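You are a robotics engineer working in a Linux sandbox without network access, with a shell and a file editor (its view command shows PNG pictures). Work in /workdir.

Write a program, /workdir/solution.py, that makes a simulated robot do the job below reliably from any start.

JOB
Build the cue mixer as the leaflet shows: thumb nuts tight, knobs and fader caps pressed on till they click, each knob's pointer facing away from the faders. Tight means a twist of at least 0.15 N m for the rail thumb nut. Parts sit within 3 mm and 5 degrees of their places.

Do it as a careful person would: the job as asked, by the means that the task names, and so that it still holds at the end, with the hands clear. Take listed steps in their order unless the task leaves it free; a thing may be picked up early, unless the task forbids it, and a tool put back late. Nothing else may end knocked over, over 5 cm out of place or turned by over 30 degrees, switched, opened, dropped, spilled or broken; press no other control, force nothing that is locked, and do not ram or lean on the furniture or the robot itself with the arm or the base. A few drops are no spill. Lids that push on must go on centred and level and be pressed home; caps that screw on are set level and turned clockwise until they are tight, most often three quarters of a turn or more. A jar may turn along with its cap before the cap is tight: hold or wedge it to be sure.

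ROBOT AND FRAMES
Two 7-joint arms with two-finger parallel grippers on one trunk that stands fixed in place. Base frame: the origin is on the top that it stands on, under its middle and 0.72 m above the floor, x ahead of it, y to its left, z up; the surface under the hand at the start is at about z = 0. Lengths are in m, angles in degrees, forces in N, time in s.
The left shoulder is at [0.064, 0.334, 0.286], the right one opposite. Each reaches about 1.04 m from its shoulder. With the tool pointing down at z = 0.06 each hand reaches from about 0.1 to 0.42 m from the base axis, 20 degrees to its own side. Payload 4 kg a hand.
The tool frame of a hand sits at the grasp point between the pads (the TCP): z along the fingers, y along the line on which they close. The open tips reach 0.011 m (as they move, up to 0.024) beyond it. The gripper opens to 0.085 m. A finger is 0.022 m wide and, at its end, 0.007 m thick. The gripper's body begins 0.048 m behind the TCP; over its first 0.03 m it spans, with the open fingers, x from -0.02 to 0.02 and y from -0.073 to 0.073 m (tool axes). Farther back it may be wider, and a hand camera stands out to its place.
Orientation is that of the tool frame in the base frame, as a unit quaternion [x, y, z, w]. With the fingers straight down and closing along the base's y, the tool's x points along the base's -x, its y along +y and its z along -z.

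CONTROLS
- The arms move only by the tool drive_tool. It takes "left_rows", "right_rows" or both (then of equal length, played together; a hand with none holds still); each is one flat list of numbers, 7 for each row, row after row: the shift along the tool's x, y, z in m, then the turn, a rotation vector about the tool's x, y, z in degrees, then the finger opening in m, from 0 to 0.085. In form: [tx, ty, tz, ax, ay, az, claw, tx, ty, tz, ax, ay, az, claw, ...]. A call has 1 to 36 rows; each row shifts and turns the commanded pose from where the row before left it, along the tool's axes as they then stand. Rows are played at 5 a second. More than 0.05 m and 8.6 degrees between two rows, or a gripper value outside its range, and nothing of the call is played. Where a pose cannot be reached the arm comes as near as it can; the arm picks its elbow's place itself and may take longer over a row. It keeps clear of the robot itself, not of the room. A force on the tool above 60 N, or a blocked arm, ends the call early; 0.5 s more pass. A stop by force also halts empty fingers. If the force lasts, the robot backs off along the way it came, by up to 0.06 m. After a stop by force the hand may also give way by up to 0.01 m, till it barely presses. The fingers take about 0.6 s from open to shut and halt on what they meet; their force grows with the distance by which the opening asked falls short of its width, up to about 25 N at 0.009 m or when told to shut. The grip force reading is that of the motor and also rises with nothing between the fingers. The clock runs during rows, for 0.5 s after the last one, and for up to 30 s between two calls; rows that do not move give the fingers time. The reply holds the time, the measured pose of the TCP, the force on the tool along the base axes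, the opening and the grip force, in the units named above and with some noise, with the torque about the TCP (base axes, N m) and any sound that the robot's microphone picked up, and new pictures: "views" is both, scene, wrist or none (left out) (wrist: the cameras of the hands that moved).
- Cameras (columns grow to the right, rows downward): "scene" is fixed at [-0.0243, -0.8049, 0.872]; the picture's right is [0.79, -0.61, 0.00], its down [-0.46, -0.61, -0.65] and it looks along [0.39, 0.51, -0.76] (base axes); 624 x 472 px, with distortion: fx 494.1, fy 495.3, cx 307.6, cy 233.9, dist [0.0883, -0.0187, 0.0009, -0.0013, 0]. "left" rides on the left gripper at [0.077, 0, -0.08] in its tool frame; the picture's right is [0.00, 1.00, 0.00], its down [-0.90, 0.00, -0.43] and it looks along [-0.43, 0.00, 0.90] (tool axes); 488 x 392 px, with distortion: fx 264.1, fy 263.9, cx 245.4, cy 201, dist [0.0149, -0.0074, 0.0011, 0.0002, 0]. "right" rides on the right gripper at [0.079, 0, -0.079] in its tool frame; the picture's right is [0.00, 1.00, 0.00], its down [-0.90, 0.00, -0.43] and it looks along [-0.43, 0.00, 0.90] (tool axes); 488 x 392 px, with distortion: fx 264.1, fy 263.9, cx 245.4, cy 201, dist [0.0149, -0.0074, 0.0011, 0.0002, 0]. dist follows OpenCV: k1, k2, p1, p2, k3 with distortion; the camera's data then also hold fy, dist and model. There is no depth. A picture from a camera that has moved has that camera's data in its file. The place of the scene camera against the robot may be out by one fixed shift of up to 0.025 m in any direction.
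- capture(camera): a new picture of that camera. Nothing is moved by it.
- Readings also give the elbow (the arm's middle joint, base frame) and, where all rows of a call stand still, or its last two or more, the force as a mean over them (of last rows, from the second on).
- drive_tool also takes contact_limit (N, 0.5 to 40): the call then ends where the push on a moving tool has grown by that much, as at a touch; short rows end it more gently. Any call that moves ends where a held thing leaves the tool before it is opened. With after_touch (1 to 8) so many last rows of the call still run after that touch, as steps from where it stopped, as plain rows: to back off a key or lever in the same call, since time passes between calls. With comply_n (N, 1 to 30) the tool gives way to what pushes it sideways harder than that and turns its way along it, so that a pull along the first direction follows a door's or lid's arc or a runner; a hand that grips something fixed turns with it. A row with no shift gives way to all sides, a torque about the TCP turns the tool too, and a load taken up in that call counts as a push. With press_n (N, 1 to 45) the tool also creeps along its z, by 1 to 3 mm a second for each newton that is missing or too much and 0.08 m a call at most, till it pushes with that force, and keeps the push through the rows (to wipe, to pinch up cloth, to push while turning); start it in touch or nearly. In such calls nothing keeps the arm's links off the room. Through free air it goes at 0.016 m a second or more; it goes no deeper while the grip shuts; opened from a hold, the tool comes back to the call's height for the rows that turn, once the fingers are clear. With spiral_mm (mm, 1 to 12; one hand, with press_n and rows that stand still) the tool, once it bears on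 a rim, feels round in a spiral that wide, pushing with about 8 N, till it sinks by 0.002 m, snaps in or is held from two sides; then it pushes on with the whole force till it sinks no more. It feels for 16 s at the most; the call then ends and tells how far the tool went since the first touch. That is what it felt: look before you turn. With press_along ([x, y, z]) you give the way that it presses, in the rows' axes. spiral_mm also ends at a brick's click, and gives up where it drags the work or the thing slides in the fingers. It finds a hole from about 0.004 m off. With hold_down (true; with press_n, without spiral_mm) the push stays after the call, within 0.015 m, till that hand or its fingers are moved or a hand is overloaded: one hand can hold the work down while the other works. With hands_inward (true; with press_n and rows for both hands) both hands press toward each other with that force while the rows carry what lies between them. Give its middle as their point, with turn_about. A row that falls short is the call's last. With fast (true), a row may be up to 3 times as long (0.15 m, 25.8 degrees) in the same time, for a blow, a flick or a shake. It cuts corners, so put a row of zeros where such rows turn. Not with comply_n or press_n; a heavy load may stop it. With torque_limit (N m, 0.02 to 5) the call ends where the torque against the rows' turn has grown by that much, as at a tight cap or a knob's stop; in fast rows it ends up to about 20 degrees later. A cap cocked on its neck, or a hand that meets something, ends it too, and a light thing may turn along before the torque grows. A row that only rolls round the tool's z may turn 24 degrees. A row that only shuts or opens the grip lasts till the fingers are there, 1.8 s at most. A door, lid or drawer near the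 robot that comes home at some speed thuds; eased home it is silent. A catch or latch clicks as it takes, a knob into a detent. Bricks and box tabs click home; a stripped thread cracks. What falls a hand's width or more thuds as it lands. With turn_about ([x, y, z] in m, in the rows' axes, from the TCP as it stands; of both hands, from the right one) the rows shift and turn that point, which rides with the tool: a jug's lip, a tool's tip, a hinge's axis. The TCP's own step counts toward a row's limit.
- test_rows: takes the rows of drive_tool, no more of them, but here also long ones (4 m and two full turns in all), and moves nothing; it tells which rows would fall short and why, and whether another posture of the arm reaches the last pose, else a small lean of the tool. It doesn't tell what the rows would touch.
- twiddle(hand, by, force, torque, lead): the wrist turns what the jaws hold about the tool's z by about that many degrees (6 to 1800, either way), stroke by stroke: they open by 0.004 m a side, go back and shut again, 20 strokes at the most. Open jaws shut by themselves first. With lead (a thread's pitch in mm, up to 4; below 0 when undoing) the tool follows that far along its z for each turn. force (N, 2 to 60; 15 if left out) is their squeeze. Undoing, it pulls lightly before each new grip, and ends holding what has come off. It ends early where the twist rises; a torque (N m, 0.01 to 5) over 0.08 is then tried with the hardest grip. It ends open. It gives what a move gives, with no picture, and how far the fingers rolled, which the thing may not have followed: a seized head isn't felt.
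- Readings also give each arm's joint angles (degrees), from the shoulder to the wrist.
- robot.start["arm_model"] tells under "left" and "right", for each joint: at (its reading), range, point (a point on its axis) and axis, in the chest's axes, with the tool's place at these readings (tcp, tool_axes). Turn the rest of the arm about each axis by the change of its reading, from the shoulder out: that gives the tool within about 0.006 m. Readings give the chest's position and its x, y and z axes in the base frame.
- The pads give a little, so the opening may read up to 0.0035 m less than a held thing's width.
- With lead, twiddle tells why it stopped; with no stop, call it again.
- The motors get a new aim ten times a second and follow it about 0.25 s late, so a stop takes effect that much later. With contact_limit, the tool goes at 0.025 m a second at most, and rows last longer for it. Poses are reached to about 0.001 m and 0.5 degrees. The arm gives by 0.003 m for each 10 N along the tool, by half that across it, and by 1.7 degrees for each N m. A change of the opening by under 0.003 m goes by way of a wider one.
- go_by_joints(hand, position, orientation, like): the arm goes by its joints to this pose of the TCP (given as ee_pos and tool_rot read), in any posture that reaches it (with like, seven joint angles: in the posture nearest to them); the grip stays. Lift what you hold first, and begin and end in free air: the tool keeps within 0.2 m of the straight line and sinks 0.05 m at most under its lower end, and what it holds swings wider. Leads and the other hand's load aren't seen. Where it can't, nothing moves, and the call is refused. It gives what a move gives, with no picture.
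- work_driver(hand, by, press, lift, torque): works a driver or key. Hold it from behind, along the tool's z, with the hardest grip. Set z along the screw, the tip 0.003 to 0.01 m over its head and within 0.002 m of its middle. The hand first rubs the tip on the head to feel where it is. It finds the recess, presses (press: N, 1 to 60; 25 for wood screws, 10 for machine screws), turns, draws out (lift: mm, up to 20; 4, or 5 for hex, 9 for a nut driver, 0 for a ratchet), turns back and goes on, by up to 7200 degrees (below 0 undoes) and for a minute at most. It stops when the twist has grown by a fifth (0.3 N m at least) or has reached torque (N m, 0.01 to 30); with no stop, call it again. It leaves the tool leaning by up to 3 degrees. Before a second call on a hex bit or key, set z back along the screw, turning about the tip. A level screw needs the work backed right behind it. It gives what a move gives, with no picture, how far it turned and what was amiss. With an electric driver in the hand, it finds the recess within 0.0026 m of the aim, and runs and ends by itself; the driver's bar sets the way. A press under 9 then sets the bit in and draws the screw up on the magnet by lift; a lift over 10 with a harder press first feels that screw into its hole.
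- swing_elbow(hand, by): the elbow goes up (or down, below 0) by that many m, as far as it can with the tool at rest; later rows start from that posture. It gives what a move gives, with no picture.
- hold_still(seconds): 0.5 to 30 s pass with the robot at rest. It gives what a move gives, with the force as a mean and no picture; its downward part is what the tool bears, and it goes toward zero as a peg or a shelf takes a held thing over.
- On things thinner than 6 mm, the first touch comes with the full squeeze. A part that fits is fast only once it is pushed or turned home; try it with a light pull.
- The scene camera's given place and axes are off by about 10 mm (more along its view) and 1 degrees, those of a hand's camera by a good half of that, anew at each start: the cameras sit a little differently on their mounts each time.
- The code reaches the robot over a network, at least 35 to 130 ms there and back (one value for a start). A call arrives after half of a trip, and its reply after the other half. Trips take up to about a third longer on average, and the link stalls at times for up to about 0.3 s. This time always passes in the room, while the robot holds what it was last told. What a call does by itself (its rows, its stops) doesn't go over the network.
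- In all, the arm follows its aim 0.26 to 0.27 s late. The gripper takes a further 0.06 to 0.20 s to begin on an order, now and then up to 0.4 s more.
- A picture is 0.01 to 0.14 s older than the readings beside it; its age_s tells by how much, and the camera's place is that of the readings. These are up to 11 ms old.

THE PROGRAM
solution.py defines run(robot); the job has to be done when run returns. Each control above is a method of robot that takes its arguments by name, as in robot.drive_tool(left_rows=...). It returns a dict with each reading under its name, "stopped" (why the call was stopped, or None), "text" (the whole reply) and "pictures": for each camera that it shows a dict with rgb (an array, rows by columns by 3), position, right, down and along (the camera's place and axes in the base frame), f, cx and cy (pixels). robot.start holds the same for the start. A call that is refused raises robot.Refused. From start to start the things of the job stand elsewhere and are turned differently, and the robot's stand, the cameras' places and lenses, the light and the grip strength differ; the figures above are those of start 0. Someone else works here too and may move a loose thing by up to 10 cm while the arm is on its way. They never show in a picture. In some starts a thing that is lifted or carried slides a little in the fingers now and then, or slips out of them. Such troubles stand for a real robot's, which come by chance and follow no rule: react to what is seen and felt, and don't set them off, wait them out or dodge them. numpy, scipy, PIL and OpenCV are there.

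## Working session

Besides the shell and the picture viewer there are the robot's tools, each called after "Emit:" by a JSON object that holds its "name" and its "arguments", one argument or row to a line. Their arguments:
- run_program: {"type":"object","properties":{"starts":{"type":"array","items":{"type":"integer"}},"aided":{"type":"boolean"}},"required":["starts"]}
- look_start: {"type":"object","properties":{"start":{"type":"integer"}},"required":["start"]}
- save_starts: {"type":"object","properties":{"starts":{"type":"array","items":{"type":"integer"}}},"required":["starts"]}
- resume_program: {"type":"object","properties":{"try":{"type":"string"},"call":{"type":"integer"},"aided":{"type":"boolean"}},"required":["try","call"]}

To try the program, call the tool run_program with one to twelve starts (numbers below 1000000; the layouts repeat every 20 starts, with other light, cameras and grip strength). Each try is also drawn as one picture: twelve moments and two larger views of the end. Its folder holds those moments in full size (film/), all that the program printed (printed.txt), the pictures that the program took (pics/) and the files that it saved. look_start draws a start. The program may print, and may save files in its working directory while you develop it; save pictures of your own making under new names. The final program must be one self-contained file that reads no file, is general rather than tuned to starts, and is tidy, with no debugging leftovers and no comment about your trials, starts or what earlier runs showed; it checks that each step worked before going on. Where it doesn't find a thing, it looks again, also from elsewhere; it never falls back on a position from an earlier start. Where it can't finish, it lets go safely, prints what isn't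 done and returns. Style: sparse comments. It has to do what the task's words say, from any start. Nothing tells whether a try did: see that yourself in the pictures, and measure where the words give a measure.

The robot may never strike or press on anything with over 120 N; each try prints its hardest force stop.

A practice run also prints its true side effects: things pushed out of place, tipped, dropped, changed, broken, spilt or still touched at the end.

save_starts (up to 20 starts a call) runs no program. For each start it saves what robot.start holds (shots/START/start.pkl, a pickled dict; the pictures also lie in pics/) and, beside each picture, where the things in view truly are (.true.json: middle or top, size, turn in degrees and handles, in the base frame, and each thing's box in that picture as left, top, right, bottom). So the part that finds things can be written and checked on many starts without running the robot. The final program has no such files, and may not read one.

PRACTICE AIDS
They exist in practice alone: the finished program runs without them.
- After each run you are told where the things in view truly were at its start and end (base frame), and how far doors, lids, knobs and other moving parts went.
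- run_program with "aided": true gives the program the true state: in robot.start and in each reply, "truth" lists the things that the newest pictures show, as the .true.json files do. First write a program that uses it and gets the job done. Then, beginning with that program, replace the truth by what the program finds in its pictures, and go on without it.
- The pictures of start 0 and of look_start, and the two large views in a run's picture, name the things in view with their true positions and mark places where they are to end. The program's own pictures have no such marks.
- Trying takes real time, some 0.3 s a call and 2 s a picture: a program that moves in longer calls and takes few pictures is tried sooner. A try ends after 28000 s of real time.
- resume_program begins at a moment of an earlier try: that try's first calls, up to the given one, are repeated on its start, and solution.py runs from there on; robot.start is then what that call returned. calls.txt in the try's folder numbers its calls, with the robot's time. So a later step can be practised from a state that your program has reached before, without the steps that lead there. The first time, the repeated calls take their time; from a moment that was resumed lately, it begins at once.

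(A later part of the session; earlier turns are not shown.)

```bash
cd /workdir && cat src/f_job.py
```

```text
# ---------------------------------------------------------------- the job

THREAD_PITCH, THREAD_TURNS = 1.0, 6
SNUG, TIGHT = 0.1, 0.15
LIGHT_SQUEEZE = 5.0
RESTING_PUSH = 1.5
SECONDS_ALLOWED = 5400


class Hopeless(Setback):
    """Trying again would not help."""


class Screwing:
    """Strokes about the axis of the thumb nut between the fingers."""

    def __init__(self, arms, nut, height):
        self.arms, self.axis = arms, nut.middle
        self.seated = shifted(arms.tool, -height * UP)
        self.back, self.on = stroke_range(arms.hand, self.seated, self.axis, arms.world.obstacles(nut), arms.move.release)
        self.step = 20 if angle_between(arms.tool[:3, 2], -UP) < 3 else 7.5
        self.angle, self.turns_left = 0.0, np.clip(height / THREAD_PITCH, 0, THREAD_TURNS)

    def path(self, to, step, feed):
        angles = np.linspace(self.angle, to, int(abs(to - self.angle) // step) + 2)[1:]
        turns_left = np.maximum(self.turns_left - feed * (angles - self.angle) / 360, 0)
        return list(shifted(turned(self.seated, self.axis, angles), THREAD_PITCH * turns_left[:, None] * UP))

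    def regrip(self, stroke, squeeze=0):
        """Lets go, turns back to have that stroke ahead, and grips again."""
        arms, to = self.arms, max(self.back, min(-stroke / 2, self.on - stroke))
        path, self.angle = self.path(to, self.step, 0), to
        arms.play([arms.aim[arms.hand]] + path, arms.move.release, fast=self.step > 8)
        arms.aim[arms.hand] = arms.tool
        path = straight(arms.tool, path[-1])
        arms.play(path + path[-1:], [arms.move.release] * len(path) + [squeeze])

    def turn(self, by, step, **options):
        """Turns the nut on. Tells whether its resistance ended the stroke."""
        arms = self.arms
        arms.play(self.path(min(self.on, self.angle + by), step, 1), fast=step > 8, **options)
        gone = wrap(azimuth(self.seated[:3, 1]) - azimuth(arms.aim[arms.hand][:3, 1])) - self.angle
        self.angle, self.turns_left = self.angle + gone, self.turns_left - max(gone, 5) / 360
        return "torque" in (arms.reply["stopped"] or "")

    def screw_down(self):
        """Runs the nut down till it resists three times, then tightens it. Tells whether it is tight."""
        stops = 0
        while stops < 3:
            if self.on - self.back < 30 or self.turns_left < -3.5 and not stops:
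                raise Setback("the thumb nut did not run down")
            firm = stops or self.turns_left < -0.7
            squeeze = 0 if firm else self.arms.move.width - LIGHT_SQUEEZE
            if self.on - self.angle < 29:
                self.regrip(360, squeeze)
            self.arms.fingers(squeeze)
            stroke = (100, 3) if firm else (360, self.step)
            stops = stops + 1 if self.turn(*stroke, torque_limit=SNUG) else 0
        return self.tighten()

    def tighten(self):
        """Twists till the pads slide, then tries the nut. Quick strokes pass on more twist, which a weak grip needs."""
        slow, quick = (39, 3), (79, 20)
        weak = self.arms.reply[self.arms.hand + "_grasp_force"] < 30
        for twists in [quick] * 2 if weak else [slow], [quick], [quick], [quick]:
            for by, step in twists:
                self.regrip(by)
                self.turn(by, step)
            self.regrip(29)
            if self.turn(29, 3, torque_limit=TIGHT):
                return True
        return False


class Builder:
    def __init__(self, robot):
        self.world = World()
        self.arms = Arms(robot, self.world)
        self.surveys = 0
        self.mishaps = dict.fromkeys(HANDS, 0)
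        self.lost_at = []

    def survey(self):
        """Pictures of the whole table from high up, from other places each time."""
        arms, views = self.arms, []
        stations = [(-72, 360), (-48, 470), (-24, 340), (0, 540), (24, 340), (48, 500), (72, 360), (96, 420)]
        if self.surveys:
            stations = [(outward + (9, -9, 0)[self.surveys % 3], 860 - radius) for outward, radius in stations]
        self.surveys += 1
        for hand in sorted(HANDS, key=lambda h: SIDE[h] * arms.aim[h][1, 3]):
            arms.use(hand)
            arms.fingers(4)
            for outward, radius in stations[::-1] if hand in arms.parked else stations:
                try:
                    arms.travel(downward(beside(hand, outward, radius), (outward - 90) * SIDE[hand], 25))
                    views.append(arms.picture())
                except Setback:
                    continue
            if SIDE[hand] * azimuth(arms.aim[hand][:3, 3] - SHOULDER[hand]) > 85:
                arms.parked.add(hand)
        return views

    def get_ready(self):
        """Finds the frame, calibrates both hand cameras on it and maps the table."""
        arms, world = self.arms, self.world
        for arms.hand in HANDS:
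            arms.mounts[arms.hand] = Mount()
            arms.drive(shifted(arms.tool, max(1.0, 370 - arms.tool[2, 3]) * UP), claw=4)
        for _ in range(3):
            overview = self.survey()
            world.frame = find_frame(BARE_FRAME, overview)
            if world.frame is not None:
                break
        else:
            raise Setback("the frame was not found")
        for hand, mount in arms.mounts.items():
            mount.table_colour = table_colour([view for view in overview if view.hand == hand])
        world.frame = stripe_in_front(overview, calibrate(overview, world.frame))
        world.frame = calibrate(overview, world.frame)
        world.map_table(overview)
        close = []
        for hand in sorted(HANDS, key=lambda h: h != arms.hand):
            arms.use(hand)
            close += arms.look_at(apply(world.frame, grid([-125, 0, 125], [-98, 0, 98], [39])), 5, 265, 24)
        world.frame = calibrate(overview + close, world.frame)
        if refit_frame(close, world.frame, (1.5,), 0.1)[0] < 0.7 - 0.07 * sum(self.mishaps.values()):
            raise Setback("the cameras do not agree on the frame")
        world.map_table(overview)
        world.racks = [apply(thing.T, block((-70, -22, 0), (70, 22, 0))) for thing in world.things if thing.kind is RAIL]

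    def move_frame(self, goal):
        """Takes most of the empty frame's weight by its middle wall and slides it to the goal."""
        arms, world = self.arms, self.world
        if any(self.mishaps.values()):
            self.look_at_mixer()
        for _ in range(4 - sum(self.mishaps.values())):
            frame = Thing(FRAME, "wood", world.frame)
            move = norm((goal - frame.T)[:3, 3]) > 6 and plan_fitting(FRAME, world.obstacles(frame), frame.T, goal,
                                                                      self.hand_costs())
            if not move:
                return
            self.grip(frame, move)
            arms.held = None
            arms.drive(above(frame.T @ move.grip, 8), 2)
            for _ in range(3):
                short = (goal @ move.grip - arms.tool)[:3, 3] * [1, 1, 0]
                if norm(short) > 2 and not arms.reply["stopped"]:
                    arms.drive(shifted(arms.aim[arms.hand], short), 3, contact_limit=20)
            arms.drive(above(arms.tool, (goal @ move.grip - arms.tool)[2, 3]), 2)
            arms.held = frame
            self.let_go()
            world.frame = pose(frame.middle * [1, 1, 0], azimuth(frame.T[:3, 0]))
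            self.look_at_mixer()

    def hand_costs(self):
        return {hand: 0.5 * (hand != self.arms.hand) + 0.8 * self.mishaps[hand] for hand in HANDS}

    def hand_for(self, at, goal=None):
        def cost(hand):
            total = self.hand_costs()[hand] + min(upright_cost(hand, at + 20 * UP, 70), 3)
            total += max(0, norm((at - SHOULDER[hand])[:2]) - 640) / 60
            return total + (0 if goal is None else min(upright_cost(hand, goal + 20 * UP, 30), 1))

        return self.arms.hand if self.arms.held else min(HANDS, key=cost)

    def inspect(self, thing, goal):
        self.arms.use(self.hand_for(thing.middle, goal))
        if thing.kind in (STRIP, RAIL):
            views = self.arms.look_at(apply(thing.T, 1.05 * thing.kind.shape.hull), 3, 235, 32)
        else:
            views = self.arms.look_at(ring(thing.middle, 22, 6), 3, 205, 32)
        return self.world.identify(thing, views)

    def look_at_mixer(self, count=3):
        """Pictures of the mixer, by which its pose is brought up to date."""
        arms, world = self.arms, self.world
        for distance in (265, 265, 380, 265):
            arms.use(self.hand_for(world.frame[:3, 3] + 60 * UP))
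            views = arms.look_at(apply(world.frame, grid([-125, 0, 125], [-98, 0, 98], [39])), count, distance, 22)
            if not views:
                continue
            quality, frame = refit_frame(views, world.frame, (2, 2, 1.5), 20)
            for guess in (world.frame, find_frame(FRAME_TRIM, views)):
                if guess is not None:
                    guess = min(guess @ pose(yaw=[0, 180]), key=lambda T: turn_between(T, world.frame))
                    fit = refit_frame(views, frame_near(views, guess, 3), (5, 3, 2, 1.5, 1.5), 20)
                    if fit[0] > quality + 0.04:
                        quality, frame = fit
            if quality > 0.45:
                moved, world.frame = norm(frame[:3, 3] - world.frame[:3, 3]), frame
                if moved < 25:
                    return views
        raise Setback("the mixer does not show in the pictures")

    def search_near(self, at):
        """Looks for parts on the table round a spot."""
        self.arms.use(self.hand_for(at * [1, 1, 0]))
        views = self.arms.look_at(ring(at * [1, 1, 0], 150, 10), 4, 340, 24)
        if views:
            self.world.find_parts(views)

    def confirmed(self, slot, but=(), any_colour=False):
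        """A listed part for the slot that a close look bears out, or None."""
        world, goal = self.world, apply(self.world.frame, slot.T[:3, 3])
        for _ in range(20 if any_colour else 10):
            things = [t for t in world.things if t.colour == slot.colour and t.kind in (slot.kind, None) and t not in but]
            things.sort(key=lambda t: t.trouble - t.certainty - t.T[2, 2] / 2 + norm(t.middle - goal) / 2000)
            things += sorted((t for t in world.things if any_colour and t.kind is None), key=lambda t: t.certainty)
            if not things:
                break
            thing = things[0]
            if self.inspect(thing, goal):
                if (thing.kind, thing.colour) == (slot.kind, slot.colour):
                    return thing
            elif thing.certainty > 0.55:
                self.search_near(thing.middle)
        return None

    def searches(self, slot):
        """What ever wider searches for a part bring up. One that has just been lost comes first."""
        world, known = self.world, list(self.world.things)
        spots, self.lost_at = self.lost_at, []
        for at in spots:
            if any(world.on_mixer(X) for X in ring(at, 80, 8)):
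                world.find_on_mixer(slot, self.look_at_mixer(4), 0.58)
                yield self.confirmed(slot, known)
            self.search_near(at)
            yield self.confirmed(slot, known)
        yield self.confirmed(slot)
        for least in (0.48, 0.36):
            world.find_parts(self.survey(), anew=True)
            yield self.confirmed(slot)
            world.find_on_mixer(slot, self.look_at_mixer(4), least)
            yield self.confirmed(slot, any_colour=slot.kind.small)
        spots = grid([150, 370, 590], np.arange(-840, 841, 240), [0])
        for at in sorted(spots[world.outlying(spots) < 120], key=lambda X: norm(X - world.frame[:3, 3])):
            self.search_near(at)
            yield self.confirmed(slot)

    def next_part(self, slot):
        for thing in self.searches(slot):
            if thing:
                return thing
        raise Hopeless(f"no {slot.colour} {slot.kind.name} was found")

    def grip(self, thing, move):
        arms, T = self.arms, thing.T @ move.grip
        arms.use(move.hand)
        self.world.shunned.append(T)
        arms.hover(T, rise_to_carry(thing.kind, thing.T))
        if not arms.drive(T, 5, claw=move.opening, contact_limit=5) and norm(arms.tool[:3, 3] - T[:3, 3]) > 1.5:
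            raise Setback("the fingers did not get down to the part")
        arms.fingers(move.width - LIGHT_SQUEEZE if thing.kind.small and move.square else 0)
        if not (move.width - 3 if move.square else 12) < arms.opening < move.width + 2:
            raise Setback("the grip missed the part")
        self.world.shunned.pop()
        arms.held, arms.move = thing, move

    def comes_off(self):
        """Lifts the held part, at first with a light pull if it is on the mixer. Tells whether it came along."""
        arms = self.arms
        T = arms.aim[arms.hand]
        part = T @ inv(arms.move.grip)
        if self.world.on_mixer(part[:3, 3]) and not arms.drive(above(T, 20), 1.5, contact_limit=8):
            return False
        arms.drive(above(T, rise_to_carry(arms.held.kind, part)), 12)
        return True

    def let_go(self):
        arms, move, thing = self.arms, self.arms.move, self.arms.held
        T = arms.aim[arms.hand]
        arms.held, thing.T = None, arms.tool @ inv(move.grip)
        arms.fingers(move.release)
        arms.drive(above(T, rise_to_carry(thing.kind, thing.T)), 12)

    def pick(self, thing, move):
        self.grip(thing, move)
        if not self.comes_off():
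            self.let_go()
            thing.trouble += 1
            raise Setback(f"the {thing.kind.name} is stuck")

    def set_down(self):
        arms, move = self.arms, self.arms.move
        T = move.target @ move.grip
        self.world.shunned.append(T)
        arms.hover(T, rise_to_carry(arms.held.kind, move.target))
        if arms.drive(above(T, 6), 5, contact_limit=4) and arms.drive(above(T, -6), 1.2, contact_limit=3):
            raise Setback("there is nothing to set the part on")
        if arms.tool[2, 3] > T[2, 3] + 12:
            raise Setback("something is in the way")
        self.world.shunned.pop()
        self.let_go()

    def make_room(self, thing, goal):
        """Moves away the small part that is nearest to this one or to its place."""
        def gap(other):
            return min(norm(thing.points() - other.middle, axis=1).min(), norm(goal[:3, 3] - other.middle))

        for other in sorted(self.world.things, key=gap):
            if other is not thing and other.colour in SMALL_KINDS and gap(other) < 60:
                if not self.inspect(other, None):
                    return
                move = Regrasp(self.world, other, None, self.hand_costs()).plan()
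                if move:
                    self.pick(other, move)
                    self.set_down()
                    return
        self.world.find_parts(self.survey(), anew=True)
        raise Setback(f"there is no room to grip the {thing.kind.name}")

    def take_part(self, slot):
        """Grips a part for the slot and brings it there, first standing it up or within reach if need be."""
        arms, world, kind = self.arms, self.world, slot.kind
        for regrasps in range(6):
            thing = self.next_part(slot)
            goal, obstacles, costs = world.frame @ slot.T, world.obstacles(thing), self.hand_costs()
            upright = angle_between(thing.T[:3, 2], UP) < (10 if kind.small else 16)
            off = thing.middle - goal[:3, 3]
            started = norm(off[:2]) < 2.5 and off[2] < kind.entry - 1
            move = upright and plan_fitting(kind, obstacles, thing.T, goal, costs)
            if move and started and kind is not KNOB and turn_between(thing.T, move.target) < 16:
                self.grip(thing, move)
                return
            at_best = plan_fitting(kind, obstacles, goal, goal, costs)
            awkward = at_best and (not move or not regrasps and move.cost > at_best.cost + 7.5)
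            regrasp = awkward and Regrasp(world, thing, goal, costs).plan()
            if regrasp:
                self.pick(thing, regrasp)
                self.set_down()
            elif move:
                self.pick(thing, move)
                slot.latched = False
                world.shunned.append(move.target @ move.grip)
                arms.hover(move.target @ move.grip, rise_to_carry(kind, move.target))
                return
            else:
                self.make_room(thing, goal)
        raise Setback(f"the {kind.name} could not be stood up")

    def height(self):
        """How far the held part is over its seat."""
        move = self.arms.move
        return (self.arms.tool @ inv(move.grip) - move.target)[2, 3]

    def lower_to(self, height, step):
        move = self.arms.move
        return self.arms.drive(above(move.target @ move.grip, min(height, self.height())), step, contact_limit=3.5)

    def check_hold(self):
        """Allows for a slide of the part in the fingers. Tells whether the mixer still stands where it did."""
        arms, move, thing = self.arms, self.arms.move, self.arms.held
        view = arms.picture()
        expected = view.tool @ inv(move.grip)
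        seen = pose_in_hand(thing, view, expected)
        if seen is None:
            raise Setback(f"the {thing.kind.name} is askew in the fingers")
        if norm(seen[:3, 3] - expected[:3, 3]) < (1.2 if thing.kind is STRIP else 2.5):
            turn = azimuth(expected[:3, :3].T @ seen[:3, 0]) * (thing.kind is KNOB)
            seen = expected @ pose(yaw=turn * np.interp(abs(turn), [3, 7], [0.4, 1]))
        move.grip = inv(seen) @ view.tool
        view.blank(view.clear, apply(seen, thing.kind.shape.solid), 4)
        quality, frame = refit_frame([view], self.world.frame, (2, 2, 1.5), 1)
        return quality > 0.48 and norm((frame @ inv(self.world.frame) @ move.target - move.target)[:3, 3]) < 1.6

    def push_home(self, slot):
        """Brings the held part down on its seat, or a nut to the start of its thread. Tells whether it got there."""
        arms, kind = self.arms, slot.kind
        entered = {STRIP: 1.2, RAIL: 3.0, NUT: 7.0, KNOB: 7.0, CAP: 4.9}[kind]
        self.lower_to(kind.entry + 3, 2)
        self.lower_to(-2 if kind.small else -5, 1.2 if kind.small else 2)
        if not slot.latched and self.height() > entered:
            arms.press(8, 4, spiral_mm=4)
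            arms.press(RESTING_PUSH, 4)
        if kind not in (KNOB, CAP):
            return self.height() < entered + 1
        for force in (18, 28):
            if slot.loose and self.height() < entered:
                arms.press(force, 6)
        arms.press(RESTING_PUSH, 4)
        return slot.latched

    def insert(self, slot):
        arms, world, move, thing, kind = self.arms, self.world, self.arms.move, self.arms.held, slot.kind
        arms.fingers(0)
        for attempt in range(3):
            if self.lower_to(kind.entry + 4, 5) and kind is KNOB:
                self.lower_to(6, 1.5)
            if (slot.latched or self.check_hold() or attempt) and self.push_home(slot):
                break
            if not self.comes_off():
                slot.latched = kind in (KNOB, CAP)
                break
            before = world.frame
            self.look_at_mixer()
            move.target = world.frame @ inv(before) @ move.target
            arms.hover(move.target @ move.grip, rise_to_carry(kind, move.target))
        else:
            raise Setback(f"the {kind.name} did not go on")
        if kind is NUT:
            arms.held, thing.T = None, arms.tool @ inv(move.grip)
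            slot.weak = not Screwing(arms, thing, self.height()).screw_down()
            arms.held = thing
        self.let_go()
        if slot.loose:
            raise Setback(f"the {kind.name} came loose")
        world.things.remove(thing)

    def free_hand(self, setback):
        """After a setback: puts back what is held, or notes where it was lost, and raises the hand."""
        arms, thing, move = self.arms, self.arms.held, self.arms.move
        if isinstance(setback, Slipped):
            arms.held = None
            self.world.things.remove(thing)
            way = arms.came_from - arms.tool[:3, 3]
            self.lost_at = [arms.tool[:3, 3] + min(back, norm(way)) * unit(way) for back in (60, 300) if back < norm(way) + 150]
        else:
            self.mishaps[arms.hand] += 1
        if arms.held and move.target is not thing.T and self.comes_off():
            move.target = thing.T
            self.set_down()
        elif arms.held:
            arms.drive(shifted(arms.aim[arms.hand], -arms.tool[2, 3] * UP), 4, contact_limit=4)
            self.let_go()
        else:
            arms.fingers(max(arms.claw[arms.hand], min(arms.opening + 6, 40)))
            arms.drive(shifted(arms.aim[arms.hand], np.clip(150 - arms.tool[2, 3], 15, 90) * UP), 12)

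    def fit(self, slot):
        self.take_part(slot)
        self.insert(slot)
        slot.done = True

    def persist(self, step, *arguments):
        """Tries a step again, in other ways, after each setback."""
        self.mishaps, self.world.shunned, setback = dict.fromkeys(HANDS, 0), [], None
        for _ in range(16):
            try:
                if setback:
                    self.free_hand(setback)
                if self.arms.reply["time_s"] > SECONDS_ALLOWED:
                    raise Hopeless("the job is taking too long")
                return step(*arguments)
            except Hopeless:
                raise
            except Setback as error:
                setback = error
                print(f"Trying again: {setback}")
        raise setback

    def check(self, slots):
        """Marks those of the fitted parts that do not sit right, even at a second, closer look."""
        world, views = self.world, self.look_at_mixer()
        for slot in slots:
            slot.doubtful = slot.loose
            if not sits_right(slot, views, world.frame, 3):
                outline = apply(world.frame @ slot.T, slot.kind.shape.hull)
                self.arms.use(self.hand_for(outline.mean(0)))
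                closer = self.arms.look_at(outline, 3, 200 if slot.kind.small else 240, 26)
                slot.doubtful |= not sits_right(slot, closer or views, world.frame, 3.5)

    def build(self):
        world = self.world
        self.persist(self.get_ready)
        self.persist(self.move_frame, working_place(world))
        for _, stage in itertools.groupby(world.slots, lambda slot: (slot.kind, slot.kind is KNOB and slot.T[1, 3])):
            stage = list(stage)
            for checks_left in (2, 1, 0):
                for slot in stage:
                    if not slot.done:
                        self.persist(self.fit, slot)
                stage = [slot for slot in world.slots if slot in stage or slot.done and slot.loose]
                self.persist(self.check, stage)
                for slot in stage:
                    if slot.doubtful and checks_left:
                        slot.done = False
                        world.things.append(Thing(slot.kind, slot.colour, world.frame @ slot.T))
                if all(slot.done for slot in stage):
                    break

    def give_up(self, setback):
        print(f"Stopped: {setback}")
        for _ in range(3):
            try:
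                return self.free_hand(setback)
            except Setback as error:
                setback = error


def run(robot):
    builder = Builder(robot)
    try:
        builder.build()
    except Setback as setback:
        builder.give_up(setback)
    left = [str(slot) for slot in builder.world.slots if slot.doubtful or slot.weak or not slot.done]
    print("Not done: " + "; ".join(left) if left else "The mixer is built.")
```

```bash
cd /workdir && cat src/c_world.py
```

```text
# ---------------------------------------------------------------- colours

# Log of red over green, of blue over green and of green, each less the table's.
PAINTS = {"table": [(0, 0, 0.1), (0, 0, -0.4), (0, 0.01, -0.9)],
          "board": [(0.23, -0.28, 0.15), (0.27, -0.34, -0.3), (0.13, -0.16, -0.1), (0.22, -0.25, -0.8)],
          "grey": [(0.055, 0.1, 0.15), (0.055, 0.1, -0.2), (0, 0.15, 0.55)],
          "black": [(0.06, 0.08, -0.7), (0.05, 0.06, -1.4), (0.15, -0.05, -1.2)],
          "cream": [(0.11, -0.08, 0.33), (0.04, -0.04, 0.55)],
          "paper": [(0.13, 0.03, 0.2)],
          "green": [(-0.34, -0.33, -0.05), (-0.2, -0.2, 0.2)],
          "yellow": [(0.22, -0.68, 0.25), (0.32, -0.65, -0.5), (0.1, -0.42, 0.45), (0.2, -0.5, -0.9)],
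          "orange": [(0.62, -0.45, -0.3), (0.5, -0.35, 0.1), (0.65, -0.4, -1)],
          "red": [(0.85, -0.03, -0.7), (0.45, 0.02, -0.1)],
          "blue": [(-0.27, 0.5, -0.5), (-0.1, 0.4, 0.1)]}
LABELS = list(PAINTS)
SHOWS_AS = {"brass": ["yellow", "cream"], "steel": ["grey"], "black": ["black", "grey"], "ground": ["table", "board"],
            "print": ["paper", "cream"], "any": LABELS[2:]}


def chroma(rgb):
    r, g, b = np.moveaxis(log_colour(rgb), -1, 0)
    return np.stack([r - g, b - g, g], -1)


def table_colour(views):
    """The commonest bright colour in the views."""
    C = np.concatenate([chroma(cv2.blur(v.rgb, (5, 5))[::4, ::4])[v.clear[::4, ::4] > 0] for v in views])
    C = C[C[:, 2] > np.percentile(C[:, 2], 90) - 0.5]
    counts, a, b = np.histogram2d(C[:, 0], C[:, 1], bins=120, range=[(-0.6, 0.6), (-0.8, 0.4)])
    i, j = np.unravel_index(ndimage.gaussian_filter(counts, 1).argmax(), counts.shape)
    return np.median(C[norm(C[:, :2] - [a[i], b[j]], axis=1) < 0.05], 0)


def paint_of(view, rgb):
    """The nearest paint to each of a 2-D array of colours."""
    weights = np.float32([1, 1, 0.03])
    paints = np.float32([paint for name in LABELS for paint in PAINTS[name]])
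    owners = np.uint8([i for i, name in enumerate(LABELS) for _ in PAINTS[name]])
    return np.array([owners[(2 * row @ (paints * weights).T - paints ** 2 @ weights).argmax(1)]
                     for row in chroma(rgb) - np.float32(view.mount.table_colour)])


def paint_labels(view):
    labels = paint_of(view, cv2.GaussianBlur(view.rgb, (0, 0), 0.7))
    green = np.ascontiguousarray(view.rgb[..., 1])
    labels[counts_as("ground")[labels] & (green < 0.55 * cv2.medianBlur(green, 31))] = LABELS.index("black")
    return labels


def counts_as(colour):
    return np.array([name in SHOWS_AS.get(colour, [colour]) for name in LABELS])


def share_showing(colour, views, X):
    hits = [counts_as(colour)[paint_of(v, v.sample(v.project(X)[None]))[0]][v.shows(X)] for v in views]
    return np.concatenate(hits + [[False]]).mean()


class Mosaic:
    """What share of the views show each colour over each cell of the table. Known things are left out."""

    CELL = 4.0
    CORNER = np.array([-220.0, -1100.0])
    SIZE = (330, 550)

    def __init__(self, views):
        self.views = views
        self.labels = [(paint_labels(view) + 1) * view.clear for view in views]
        self.cache = {}

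    @classmethod
    def point(cls, cells, z):
        xy = cls.CORNER + cls.CELL * np.asarray(cells)
        return np.concatenate([xy, np.full(xy.shape[:-1] + (1,), z)], -1)

    @classmethod
    def cell(cls, X):
        at = np.clip(((X[..., :2] - cls.CORNER) / cls.CELL).round().astype(int), 0, np.array(cls.SIZE) - 1)
        return at[..., 0], at[..., 1]

    def leave_out(self, X):
        for view, labels in zip(self.views, self.labels):
            view.blank(labels, X, 1)

    def share(self, colour, z):
        """The share of the views that show the colour, and how many views see the cell."""
        if z not in self.cache:
            X = self.point(np.moveaxis(np.indices(self.SIZE), 0, -1), z)
            self.cache = {z: [view.lookup(np.arange(view.clear.size, dtype=np.int32).reshape(view.clear.shape),
                                          view.project(X)) for view in self.views]}
        found = np.array([labels.take(at) for labels, at in zip(self.labels, self.cache[z])])
        seen = (found > 0).sum(0).astype(np.float32)
        return np.r_[False, counts_as(colour)][found].sum(0).astype(np.float32) / np.maximum(seen, 1), seen

    def contrast(self, share, length, width, yaws, apart=1):
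        """How much more of the share lies in a rectangle than round it, at its best yaw."""
        reach = int((length / 2 + 16) / self.CELL)
        X = grid(*[np.arange(-reach, reach + 1) * self.CELL] * 2, [0])
        maps = []
        for yaw in yaws:
            out = (abs(apply(pose(yaw=-yaw), X)[:, :2]) - [length / 2, width / 2]).max(1).reshape(2 * reach + 1, -1)
            inside, around = out <= 0, (out > 7) & (out <= 15)
            maps.append(cv2.filter2D(share, -1, np.float32(inside / inside.sum() - apart * around / around.sum())))
        return np.max(maps, 0), np.asarray(yaws)[np.argmax(maps, 0)]

    def peaks(self, score, least, apart):
        found = []
        cells = np.argwhere((score > least) & (score >= ndimage.maximum_filter(score, 3)))
        for cell in sorted(cells, key=lambda c: -score[tuple(c)]):
            if all(norm(cell - other) * self.CELL > apart for other in found):
                found.append(cell)
        return [tuple(cell) for cell in found]


# ---------------------------------------------------------------- parts and their places

class Kind:
    """hold: middle of what the fingers pinch; depth: how far the tips go past it; widths: across its y and x;
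    spins: turns about z that leave it the same; entry: how far over its seat it first meets the mixer."""

    def __init__(self, name, shape, hold, depth, widths, spins=(0,), entry=0.0):
        self.name, self.shape, self.hold, self.depth = name, shape, np.array(hold, float), depth
        self.widths, self.spins, self.entry = widths, np.array(spins, float), entry
        self.round = widths[0] == widths[1]
        self.small = shape.radius < 20


STRIP = Kind("strip", STRIP_SHAPE, (0, -6, 14), 5, (12, 14), entry=24)
RAIL = Kind("rail", RAIL_SHAPE, (0, 0, 0), 2.7, (16, None), (0, 180), 18)
NUT = Kind("thumb nut", NUT_SHAPE, (0, 0, 2.5), 5, (21.7, 21.7), range(0, 360, 30), 9)
KNOB = Kind("knob", KNOB_SHAPE, (0, 0, 0), 4, (18.4, 18.4), entry=11.2)
CAP = Kind("fader cap", CAP_SHAPE, (0, 0, 0), 4, (22, 16), (0, 180), 9.4)
FRAME = Kind("frame", BARE_FRAME, (0, 0, 30), 6, (None, 7))
SMALL_KINDS = {"red": (KNOB, CAP), "blue": (KNOB, CAP), "black": (KNOB, CAP), "orange": (CAP,), "brass": (NUT,)}


class Thing:
    """A loose part. A small one has no kind until it has been looked at closely."""

    def __init__(self, kind, colour, T, certainty=1.0):
        self.kind, self.colour, self.T, self.certainty, self.trouble = kind, colour, T, certainty, 0

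    @property
    def middle(self):
        return self.T[:3, 3]

    def points(self):
        return apply(self.T, self.kind.shape.solid if self.kind else lathe([(13, -6), (13, 3), (13, 12), (4, 12)], 16))


class Slot:
    def __init__(self, kind, colour, xyz):
        self.kind, self.colour, self.T = kind, colour, pose(xyz)
        self.done = self.doubtful = self.latched = self.weak = False

    @property
    def loose(self):
        return self.kind in (KNOB, CAP) and not self.latched

    def __str__(self):
        return f"{self.colour} {self.kind.name} at ({self.T[0, 3]:.0f}, {self.T[1, 3]:.0f})"


def leaflet_steps():
    """The places on the frame, in the leaflet's order."""
    knobs = ("red", "blue", "black")
    return ([Slot(STRIP, colour, (x, 0, 34)) for x, colour in zip(BAYS, ("cream", "green", "yellow", "grey"))]
            + [Slot(RAIL, "steel", (0, y, 45.4)) for y in (82, -82)]
            + [Slot(NUT, "brass", (x, y, 57.5)) for x, y in STUDS]
            + [Slot(KNOB, colour, (x, y, 52)) for y in (57, 22) for x, colour in zip(BAYS, knobs)]
            + [Slot(CAP, colour, (x, -47, 48.1)) for x, colour in zip(BAYS, knobs + ("orange",))])


# ---------------------------------------------------------------- recognising parts

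def stripe_in_front(views, frame):
    """The frame's pose the way round that its orange stripe shows."""
    stripe = grid(np.arange(-100, 101, 10), [-96], [38.6])
    return max(frame @ pose(yaw=[0, 180]), key=lambda T: share_showing("orange", views, apply(T, stripe)))


def line_contrast(views, T, X, across):
    """How much brighter each line of points X on the part's top is than its flanks, and how well the top is seen."""
    total, weight = np.zeros(len(X)), 0.0
    for view in views:
        middle = apply(T, X.mean((0, 1)))
        facing = unit(view.eye - middle) @ T[:3, 2] - 0.2
        if facing > 0 and view.shows(middle):
            on, a, b = (view.sample(view.project(apply(T, X + s * across[:, None]))).mean(2) for s in (0, 1, -1))
            level = 0.5 * np.exp(view.mount.table_colour[2]) + 0.5 * np.median(a + b) / 2
            total += facing * np.median(on - np.where(on > (a + b) / 2, np.maximum(a, b), np.minimum(a, b)), 1) / level
            weight += facing
    return total / max(weight, 1e-6), weight


def aligned_pointer(colour, views, T):
    """The knob's pose turned so that its y lies on the stripe over its top and side, and how clear that stripe is."""
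    m, turns, total = POINTER.marks, T @ pose(yaw=np.arange(0, 360, 3.0)), 0.0
    for view in views:
        on, a, b = (log_colour(view.sample(view.project(apply(turns, m[:, :3] + [s, 0, 0]))).min(2)) for s in (0, 2.3, -2.3))
        facing = (unit(apply(inv(turns), view.eye)[:, None] - m[:, :3]) * m[:, 6:9]).sum(2) > 0.3
        total += (np.tanh((on - np.maximum(a, b)) / 0.2).clip(-0.2) * facing).mean(1) / len(views)
    total = ndimage.gaussian_filter1d(total, 1, mode="wrap")
    T = turns[total.argmax()]
    stripe, aside = (POINTER_EDGES, 1.2) if len(views) == 1 else (POINTER, 0.1)
    fit = refine(stripe, TINTS[colour], views, T, (2, 1.5, 1.5), (aside, aside, 0.3, 0.1, 0.1, 20), T)[0]
    return T @ pose(yaw=azimuth(T[:3, :3].T @ fit[:3, 0])), total.max()


def markings(kind, views, T):
    """Evidence that the part's printed side and ends are the way round that T has them."""
    if kind is KNOB:
        angles = np.arange(0, 360, 4.0)
        spokes = heading(angles + 90)[:, None] * np.linspace(2, 7, 7)[:, None] + 9.2 * UP
        contrast, seen = line_contrast(views, T, spokes, 2.6 * heading(angles))
        return seen * np.tanh((contrast.max() - 0.07) / 0.07)
    if kind is CAP:
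        contrast, seen = line_contrast(views, T, grid(np.linspace(-5, 5, 7), [0], [7.2])[None], 2.6 * heading([90]))
        return seen * np.tanh((contrast[0] - 0.05) / 0.07)
    if kind is STRIP:
        slot = grid([0], np.r_[-68:-53:2, -40:-26:2], [6.7])
        contrast, seen = line_contrast(views, T, slot[None], 4 * heading([0]))
        return -seen * contrast[0] * (not lies_on_side(kind, T))
    if kind is NUT:
        spokes = apply(T, heading(np.arange(0, 360, 15))[:, None] * np.linspace(5, 9, 6)[:, None] + 7.5 * UP)
        return sum(0.3 * np.tanh((0.45 - np.ptp(log_colour(view.sample(view.project(spokes))), axis=1).mean()) / 0.2)
                   for view in views if unit(view.eye - T[:3, 3]) @ T[:3, 2] > 0.4)
    return 0.0


def colour_match(shape, colour, views, T):
    middle = shape.hull.mean(0)
    inner = middle + np.concatenate([(shape.hull - middle) * k for k in (0.45, 0.6, 0.75)])
    return min(1.0, share_showing(colour, views, apply(T, inner)) / 0.5)


def lies_on_side(kind, T):
    return kind is STRIP and abs(T[2, 0]) > 0.87


def judge(kind, colour, views, T):
    """Refines a pose and gives it with a score of how well edges and colours agree."""
    shape, tint = (STRIP_BODY, "steel") if lies_on_side(kind, T) else (kind.shape, colour)
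    T, quality = refine(shape, TINTS[tint], views, T, (3, 2, 1.5, 1.5) if kind.small else (7, 5, 3, 2, 1.5, 1.5))
    if shape is STRIP_BODY:
        panel = grid([21 * np.sign(T[2, 0])], np.arange(-85, 86, 5), [5.5])
        quality *= np.interp(share_showing(colour, views, apply(T, panel)), [0, 0.4], [0.6, 1])
    else:
        quality *= colour_match(shape, colour, views, T)
        quality *= 1.0 if kind.small else share_showing("any", views, apply(T, 0.8 * shape.solid[::7])) ** 2
    sunk = max(0.0, -2.5 - apply(T, shape.solid)[:, 2].min())
    return quality / (1 + sunk / 3), T


def right_way_round(kind, colour, views, T):
    """Among the poses with the same outline, the one that the markings and the part's footing speak for."""
    body = pose(kind.shape.hull.mean(0) * (kind is not KNOB))
    twins = [T @ body @ pose(yaw=yaw, roll=roll) @ inv(body)
             for roll in (0, 180) for yaw in ((0, 180) if kind is STRIP else (0,))]
    options = []
    for twin in twins:
        score, twin = judge(kind, colour, views, twin)
        options.append((score + markings(kind, views, twin) + 0.1 * twin[2, 2], score, twin))
    _, score, T = max(options, key=lambda option: option[0])
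    return score, T


def resting_turns(kind, yaws, flat):
    """Ways that a part may stand (flat), or lie and lean."""
    if flat:
        return pose(roll=[0, 180]) if kind is NUT else pose(yaw=[0.0] if kind.round else yaws)
    if kind.round:
        yaw, pitch = grid(np.arange(0, 360, 20), np.arange(22.5, 181 if kind is NUT else 91, 22.5)).T
        return pose(yaw=yaw, pitch=pitch) @ pose(yaw=-yaw)
    if kind is CAP:
        leans = [(0, r) for r in (-60, -30, 30, 60, 90)] + [(p, 0) for p in (-60, -30, 30, 60, 90)]
        return np.concatenate([pose(0 * UP, yaws, *lean) for lean in leans])
    if kind is STRIP:
        yaw, pitch, roll = grid(yaws, [-14, 0, 14], [-50, -22, 0, 22, 50]).T
        return pose(yaw=yaw, roll=pitch) @ pose(pitch=roll)
    return pose(0 * UP, *grid(yaws, [-16, -8, 0, 8, 16], [0, 45, 90, 135]).T)


def recognise(kinds, colour, views, near, reach, enough=0.72):
    """The best of the kinds within reach of a rough pose, as score, kind and pose."""
    best = (0.0, None, None)
    for flat in (True, False):
        for kind in kinds:
            step = 1.5 if kind.small else 4.0
            span = np.arange(-reach, reach + 0.1, step)
            centres = near[:3, 3] + grid(span, span, span[near[2, 3] + span > 3])
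            yaws = np.arange(0, 180, 12.0) if kind.small else azimuth(near[:3, 0]) + np.arange(-12, 13, 3.0)
            found = search(kind.shape, TINTS[colour], views, centres, resting_turns(kind, yaws, flat), step)
            if kind is STRIP and not flat:
                lying = pose(0 * UP, *grid(np.r_[yaws, yaws + 180], [0], [-8, 0, 8]).T)[:, None] @ pose(pitch=[-82, 82])
                found += search(STRIP_BODY, TINTS["steel"], views, centres, lying.reshape(-1, 4, 4), step)
            for _, T in found:
                score, T = judge(kind, colour, views, T)
                if score > best[0]:
                    best = (score, kind, T)
        if best[0] > enough:
< truncated lines 304-333 >
....hull), axis=1).max()
    return there and off < (3 if slot.kind.small else 4) and turn_between(T, goal) < degrees


def settled(kind, T):
    """The pose without the small errors that resting flat on the table or a board rules out."""
    up = T[2, :3]
    rests = [UP, -UP] + ([unit(up * [1, 1, 0])] if kind.round else list(heading([0, 90, 180, 270])))
    rest = max(rests, key=lambda r: r @ up)
    if angle_between(rest, up) < (9 if kind.small else 1.5):
        T = nudged(T, np.r_[0, 0, 0, unit(np.cross(rest, up)) * angle_between(rest, up)])
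        foot = apply(T, kind.shape.solid)[:, 2].min()
        for ground in (0, BOARD):
            if abs(foot - ground) < 2:
                T = shifted(T, (ground - foot) * UP)
    return T


# ---------------------------------------------------------------- what is where

BOARD = 9.0
ONE_SIDE = [0, 1, 2, 3, 8, 9, 10]
BULK_MARGINS = np.array([0, 0, 2, 4, 5, 5, 8])


def lowest_corners(boxes, up):
    """How high over the TCP each of the hand's boxes or its mirror image ends, with that tool direction up."""
    up = np.where([False, True, False], -abs(up), up)
    return (boxes * up[..., None, None, :]).min(-2).sum(-1)


def fixed_points():
    """The arms' bases and the mast between them."""
    foot = [(r, 10) for r in range(0, 50, 10)]
    column = lathe(foot + [(52 if z < 190 else 72, z) for z in range(10, 390, 15)])
    mast = lathe(foot + [(52 if z < 95 else 30, z) for z in range(10, 760, 14)], 24)
    return [column + SHOULDER[hand] * [1, 1, 0] for hand in HANDS] + [mast, block((-130, -25, 95), (73, 25, 116), 10)]


class Obstacles:
    def __init__(self, points, shunned):
        self.points, self.shunned = np.concatenate(points), shunned
        self.tree = cKDTree(self.points[self.points[:, 2] > BOARD + 0.5])

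    def clearance(self, T, opening, shut=None):
        """The least room round the hand, up to 20 mm."""
        boxes = gripper_boxes(opening, shut)[ONE_SIDE]
        room = T[2, 3] + lowest_corners(boxes, T[2, :3])
        X = apply(inv(T), self.points[self.points[:, 2] > room.min() - 28])
        X[:, 1] = abs(X[:, 1])
        X = X[(X[:, 1] < 100) & (abs(X[:, 0] - 30) < 105) & (X[:, 2] < 45)]
        if len(X):
            room = np.minimum(room, np.maximum(boxes[:, None, 0] - X, X - boxes[:, None, 1]).max(2).min(1))
        return min((room - BULK_MARGINS).min(), 20.0)

    def distance(self, X):
        return min(self.tree.query(X, distance_upper_bound=40)[0].min(), 40.0)


class World:
    def __init__(self):
        self.frame = None
        self.slots = leaflet_steps()
        self.things, self.not_found, self.shunned = [], [], []
        self.fixed = fixed_points()
        self.leaflet, self.fence, self.clutter, self.racks = [], [], [], []
        self.top = self.table = self.boards = np.zeros(Mosaic.SIZE, bool)

    def mixer_points(self):
        return [apply(self.frame, BARE_FRAME.solid)] + [apply(self.frame @ slot.T, slot.kind.shape.solid)
                                                         for slot in self.slots if slot.done]

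    def obstacles(self, but=None):
        mixer = [] if self.frame is None or (but and but.kind is FRAME) else self.mixer_points()
        fixed = self.fixed + self.leaflet + self.fence + self.clutter + [Mosaic.point(np.argwhere(self.boards), BOARD)]
        return Obstacles(fixed + mixer + [thing.points() for thing in self.things if thing is not but], self.shunned)

    def free_room(self, but=None):
        """For each cell, the distance to the nearest thing, rail rack, or edge of a board or of the table."""
        free, points = self.table.copy(), self.obstacles(but).points
        for X in self.racks + [points[points[:, 2] != BOARD]]:
            free[Mosaic.cell(X)] = False
        return sum(ndimage.distance_transform_edt(free & level) for level in (self.boards, ~self.boards)) * Mosaic.CELL

    def outlying(self, X):
        """How far each point lies outside the part of the table that the big things span; below zero inside it."""
        known = np.concatenate(self.mixer_points() + self.leaflet + self.fixed[:2] + [Mosaic.point(np.argwhere(self.boards), 0)])
        outline = cv2.convexHull(known[known[:, 2] < 40, :2].astype(np.float32))
        return -np.array([cv2.pointPolygonTest(outline, (x, y), True) for x, y, _ in X])

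    def on_mixer(self, at):
        return (abs(apply(inv(self.frame), at)[:2]) < [135, 108]).all()

    def rules_out(self, kind, T):
        """Whether what looks like a loose part there is one that is fitted already, or a feature of the mixer."""
        T = inv(self.frame) @ T
        if any(slot.done and slot.kind.small == kind.small and norm((slot.T - T)[:3, 3]) < 9 for slot in self.slots):
            return True
        X = abs(apply(T, kind.shape.solid))
        sunk = (X < [125, 98, 35.5]).all(1).any() or (X < [86, 88, 38]).all(1).any()
        on_handle = norm(grid(BAYS, [0], [34]) + STRIP.hold - T[:3, 3], axis=1).min() < 11
        return kind is not STRIP and (sunk or on_handle)

    def hear(self, sounds, at):
        """Keeps track, by the sounds made at a place, of which knobs and caps are latched."""
        def distance(slot):
            return norm(apply(self.frame, slot.T[:3, 3]) - at)

        for sound in re.findall("snap|click|pop", sounds) if self.frame is not None else ():
            slots = [slot for slot in self.slots if (slot.latched if sound == "pop" else slot.loose) and distance(slot) < 90]
            if slots:
                min(slots, key=distance).latched = sound != "pop"

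    def short_of(self, colour):
        wanted = sum(slot.colour == colour and not slot.done for slot in self.slots)
        return max(0, wanted - sum(thing.colour == colour for thing in self.things))

    def map_table(self, views):
        """Maps the table and all that stands and lies on it."""
        mosaic = Mosaic(views)
        self.things = []
        self.find_leaflet(mosaic)
        table, seen = mosaic.share("table", 0)
        table = ndimage.binary_opening((table > 0.4) | (table * seen > 1.5), iterations=3)
        patches = ndimage.label(ndimage.binary_dilation(table, iterations=10))[0]
        table &= np.bincount(patches[table], minlength=patches.max() + 1)[patches] > 3000
        outline = cv2.convexHull(np.argwhere(table)[:, ::-1].astype(np.int32))
        self.top = cv2.fillConvexPoly(np.zeros(Mosaic.SIZE, np.uint8), outline, 1) > 0
        boards = np.zeros(Mosaic.SIZE, np.uint8)
        wood = ndimage.binary_opening((mosaic.share("board", BOARD)[0] > 0.5) & self.top)
        patches, count = ndimage.label(ndimage.binary_dilation(wood, iterations=7) & ~table)
        for i in range(1, count + 1):
            cells = np.argwhere(wood & (patches == i))
            if len(cells) > 400:
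                cv2.fillConvexPoly(boards, cv2.convexHull(cells[:, ::-1].astype(np.int32)), 1)
        self.boards = boards > 0
        self.clutter = []
        self.find_long_parts(mosaic)
        self.things = [thing for thing in self.things if thing.certainty == 1]
        known = np.zeros(Mosaic.SIZE, bool)
        known[Mosaic.cell(self.obstacles().points)] = True
        known = ndimage.binary_fill_holes(ndimage.binary_dilation(known, iterations=7))
        unknown = ndimage.binary_opening(self.top & (seen > 0) & ~table & ~known, iterations=6)
        unknown |= ndimage.maximum_filter(unknown, 41) & ~self.top
        self.clutter = [Mosaic.point(np.argwhere(unknown[::3, ::3]) * 3, z) for z in (20, 60, 100, 135)]
        self.table = self.top & ~unknown
        self.find_parts(views)

    def find_parts(self, views, anew=False):
        mosaic = Mosaic(views)
        self.things = [] if anew else self.things
        self.find_long_parts(mosaic)
        self.find_small_parts(mosaic)

    def find_leaflet(self, mosaic):
        """Takes the place and turn with the most paper on the leaflet's face and the least round it."""
        heights = np.array([4, 50, 110, 180])
        evidence = []
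        for z in heights:
            paper, seen = mosaic.share("print", z)
            evidence.append(np.sqrt(seen) * (1.3 * paper - 0.3 - mosaic.share("table", z)[0]))
        inside, around = grid([0], np.arange(-200, 201, 20), heights), grid([0], [-255, -235, 235, 255], heights)
        X = np.concatenate([inside, around, grid([-20], np.arange(-200, 201, 20), heights[:1])])
        X[:, 0] += 5 + X[:, 2] * np.tan(np.radians(LEAFLET_LEAN))
        weights = np.where(np.arange(len(X)) < len(inside), 1.0, -1.0)
        best = (0.0, None)
        for yaw in range(-100, 101, 4):
            moves = (apply(pose(yaw=yaw), X)[:, :2] / -Mosaic.CELL).round().astype(int)
            score = sum(w * np.roll(evidence[i], by, (0, 1)) for w, i, by in zip(weights, heights.searchsorted(X[:, 2]), moves))
            if score.max() > best[0]:
                best = (score.max(), pose(Mosaic.point(np.unravel_index(score.argmax(), Mosaic.SIZE), 0), yaw))
        if best[1] is not None:
            T = refine(LEAFLET, TINTS["paper"], mosaic.views, best[1], (9, 6, 4, 3, 2), (20, 20, 0.01, 0.01, 0.01, 5))[0]
            self.leaflet, self.fence = [apply(T, LEAFLET.solid)], [apply(T, block((160, -220, 285), (400, 220, 285), 20))]

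    def leave_out_known(self, mosaic):
        for X in self.leaflet + [thing.points() for thing in self.things] + self.mixer_points():
            mosaic.leave_out(X)
        for hand in HANDS:
            mosaic.leave_out(lathe([(48, 0), (48, 200)]) + SHOULDER[hand] * [1, 1, 0])

    def doubt(self, colour, at):
        """How often a close look there has not found a part of that colour."""
        return sum(c == colour and norm((at - where)[:2]) < 15 for c, where in self.not_found)

    def identify(self, thing, views):
        """Updates a part's kind, colour and pose from close views. If it is not there, it is struck off."""
        guesses = [(thing.colour, 0.45 if thing.colour == "black" else 0.33)]
        if thing.kind is None:
            guesses += [(colour, 0.55) for colour in SMALL_KINDS
                        if colour != thing.colour and share_showing(colour, views, ring(thing.middle, 6)) > 0.2]
        for colour, least in guesses if len(views) > 1 else ():
            kinds = SMALL_KINDS.get(colour, [thing.kind])
            score, kind, T = recognise(kinds, colour, views, thing.T, 12 if kinds[0].small else 20)
            if score > least and not self.rules_out(kind, T):
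                thing.kind, thing.colour, thing.T, thing.certainty = kind, colour, T, 1.0
                self.things = [t for t in self.things if t is thing or norm(t.middle - thing.middle) > 12]
                return True
        self.things.remove(thing)
        self.not_found.append((thing.colour, thing.middle))
        return False

    def find_long_parts(self, mosaic):
        self.leave_out_known(mosaic)
        wanted = dict.fromkeys((slot.kind, slot.colour) for slot in self.slots[::-1] if not slot.kind.small)
        for own_colour, (kind, colour) in itertools.product((True, False), wanted):
            for _ in range(self.short_of(colour)):
                share = mosaic.share(colour if own_colour else "any", 30)[0] * self.top
                score, yaws = mosaic.contrast(share, *((170, 36) if kind is STRIP else (220, 14)), range(0, 180, 6))
                best = (0.7 if own_colour else 0.5, None)
                for cell in mosaic.peaks(score, 0.25, 30)[:3]:
                    T = pose(Mosaic.point(cell, 26), yaws[cell] - 90 * (kind is STRIP))
                    views = sorted(mosaic.views, key=lambda v: angle_between(v.eye - T[:3, 3], UP) / 200
                                   - v.shows(apply(T, kind.shape.solid[::9])).mean())
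                    quality, _, fit = recognise([kind], colour, views[:3], T, 20, 0.45)
                    if fit is not None and any(norm(thing.middle - fit[:3, 3]) < 12 for thing in self.things):
                        quality = min(quality, 0.3)
                    merit = (score[cell] + quality) / (1 + 0.5 * self.doubt(colour, T[:3, 3]))
                    if merit > best[0]:
                        best = (merit, Thing(kind, colour, fit) if quality > 0.4 else Thing(kind, colour, T, 0.6))
                    if merit > 1:
                        break
                if best[1] is not None:
                    self.things.append(best[1])
                    mosaic.leave_out(best[1].points())

    def find_small_parts(self, mosaic):
        taken = np.zeros(Mosaic.SIZE, bool)
        points = self.obstacles().points
        for X in self.leaflet + [points[(points[:, 2] > BOARD + 0.5) & (points[:, 2] < 90)]]:
            taken[Mosaic.cell(X)] = True
        taken = ndimage.binary_erosion(ndimage.binary_fill_holes(ndimage.binary_dilation(taken, iterations=4)), iterations=3)
        allowed = ndimage.binary_erosion(self.table, iterations=4) & ~taken
        allowed &= ndimage.uniform_filter(mosaic.share("ground", 9)[0], 15) > 0.25
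        spots = []
        for z, colour in itertools.product((9, 18), SMALL_KINDS):
            share, seen = mosaic.share(colour, z)
            score = mosaic.contrast(share, 16, 16, [0], 2)[0] * allowed * seen / (seen + 0.3)
            spots += [(score[cell], colour, Mosaic.point(cell, z)) for cell in mosaic.peaks(score, 0.33, 17)]
        for score, colour, at in sorted(spots, key=lambda spot: -spot[0]):
            if self.doubt(colour, at) < 3 and all(norm((at - thing.middle)[:2]) > 17 for thing in self.things):
                self.things.append(Thing(None, colour, pose(at), score))

    def find_on_mixer(self, slot, views, least):
        """Adds the likeliest part for the slot that lies loose on or against the mixer."""
        kind, colour = slot.kind, slot.colour
        step, tile, heights = (3, 48, np.arange(46, 62, 3)) if kind.small else (5, 70, np.arange(25, 71, 7.5))
        turns = resting_turns(kind, np.arange(0, 180, 18 if kind.small else 4), True)
        if kind.small:
            turns = np.concatenate([turns, resting_turns(kind, np.arange(0, 180, 30), False)[::3 if kind.round else 1]])
        span = np.arange(-tile / 2, tile / 2, step)
        found = []
        for middle in apply(self.frame, tile * grid(np.arange(-2.5, 3), np.arange(-2, 3), [0])):
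            found += search(kind.shape, TINTS[colour], views, middle + grid(span, span, heights), turns, step, 2)
        found = [T for _, T in sorted(found, key=lambda fit: -fit[0]) if not self.rules_out(kind, shifted(T, 4 * UP))]
        best = (least, None)
        for near in [self.frame @ slot.T] + found[:8]:
            score, _, T = recognise([kind], colour, views, near, 6 if kind.small else 16)
            if score > best[0] and not self.rules_out(kind, T):
                best = max(best, (score / (1 + 0.3 * self.doubt(colour, T[:3, 3])), T), key=lambda fit: fit[0])
        if best[1] is not None and all(norm(thing.middle - best[1][:3, 3]) > 9 for thing in self.things):
            self.things.append(Thing(kind, colour, best[1], 0.5))
```

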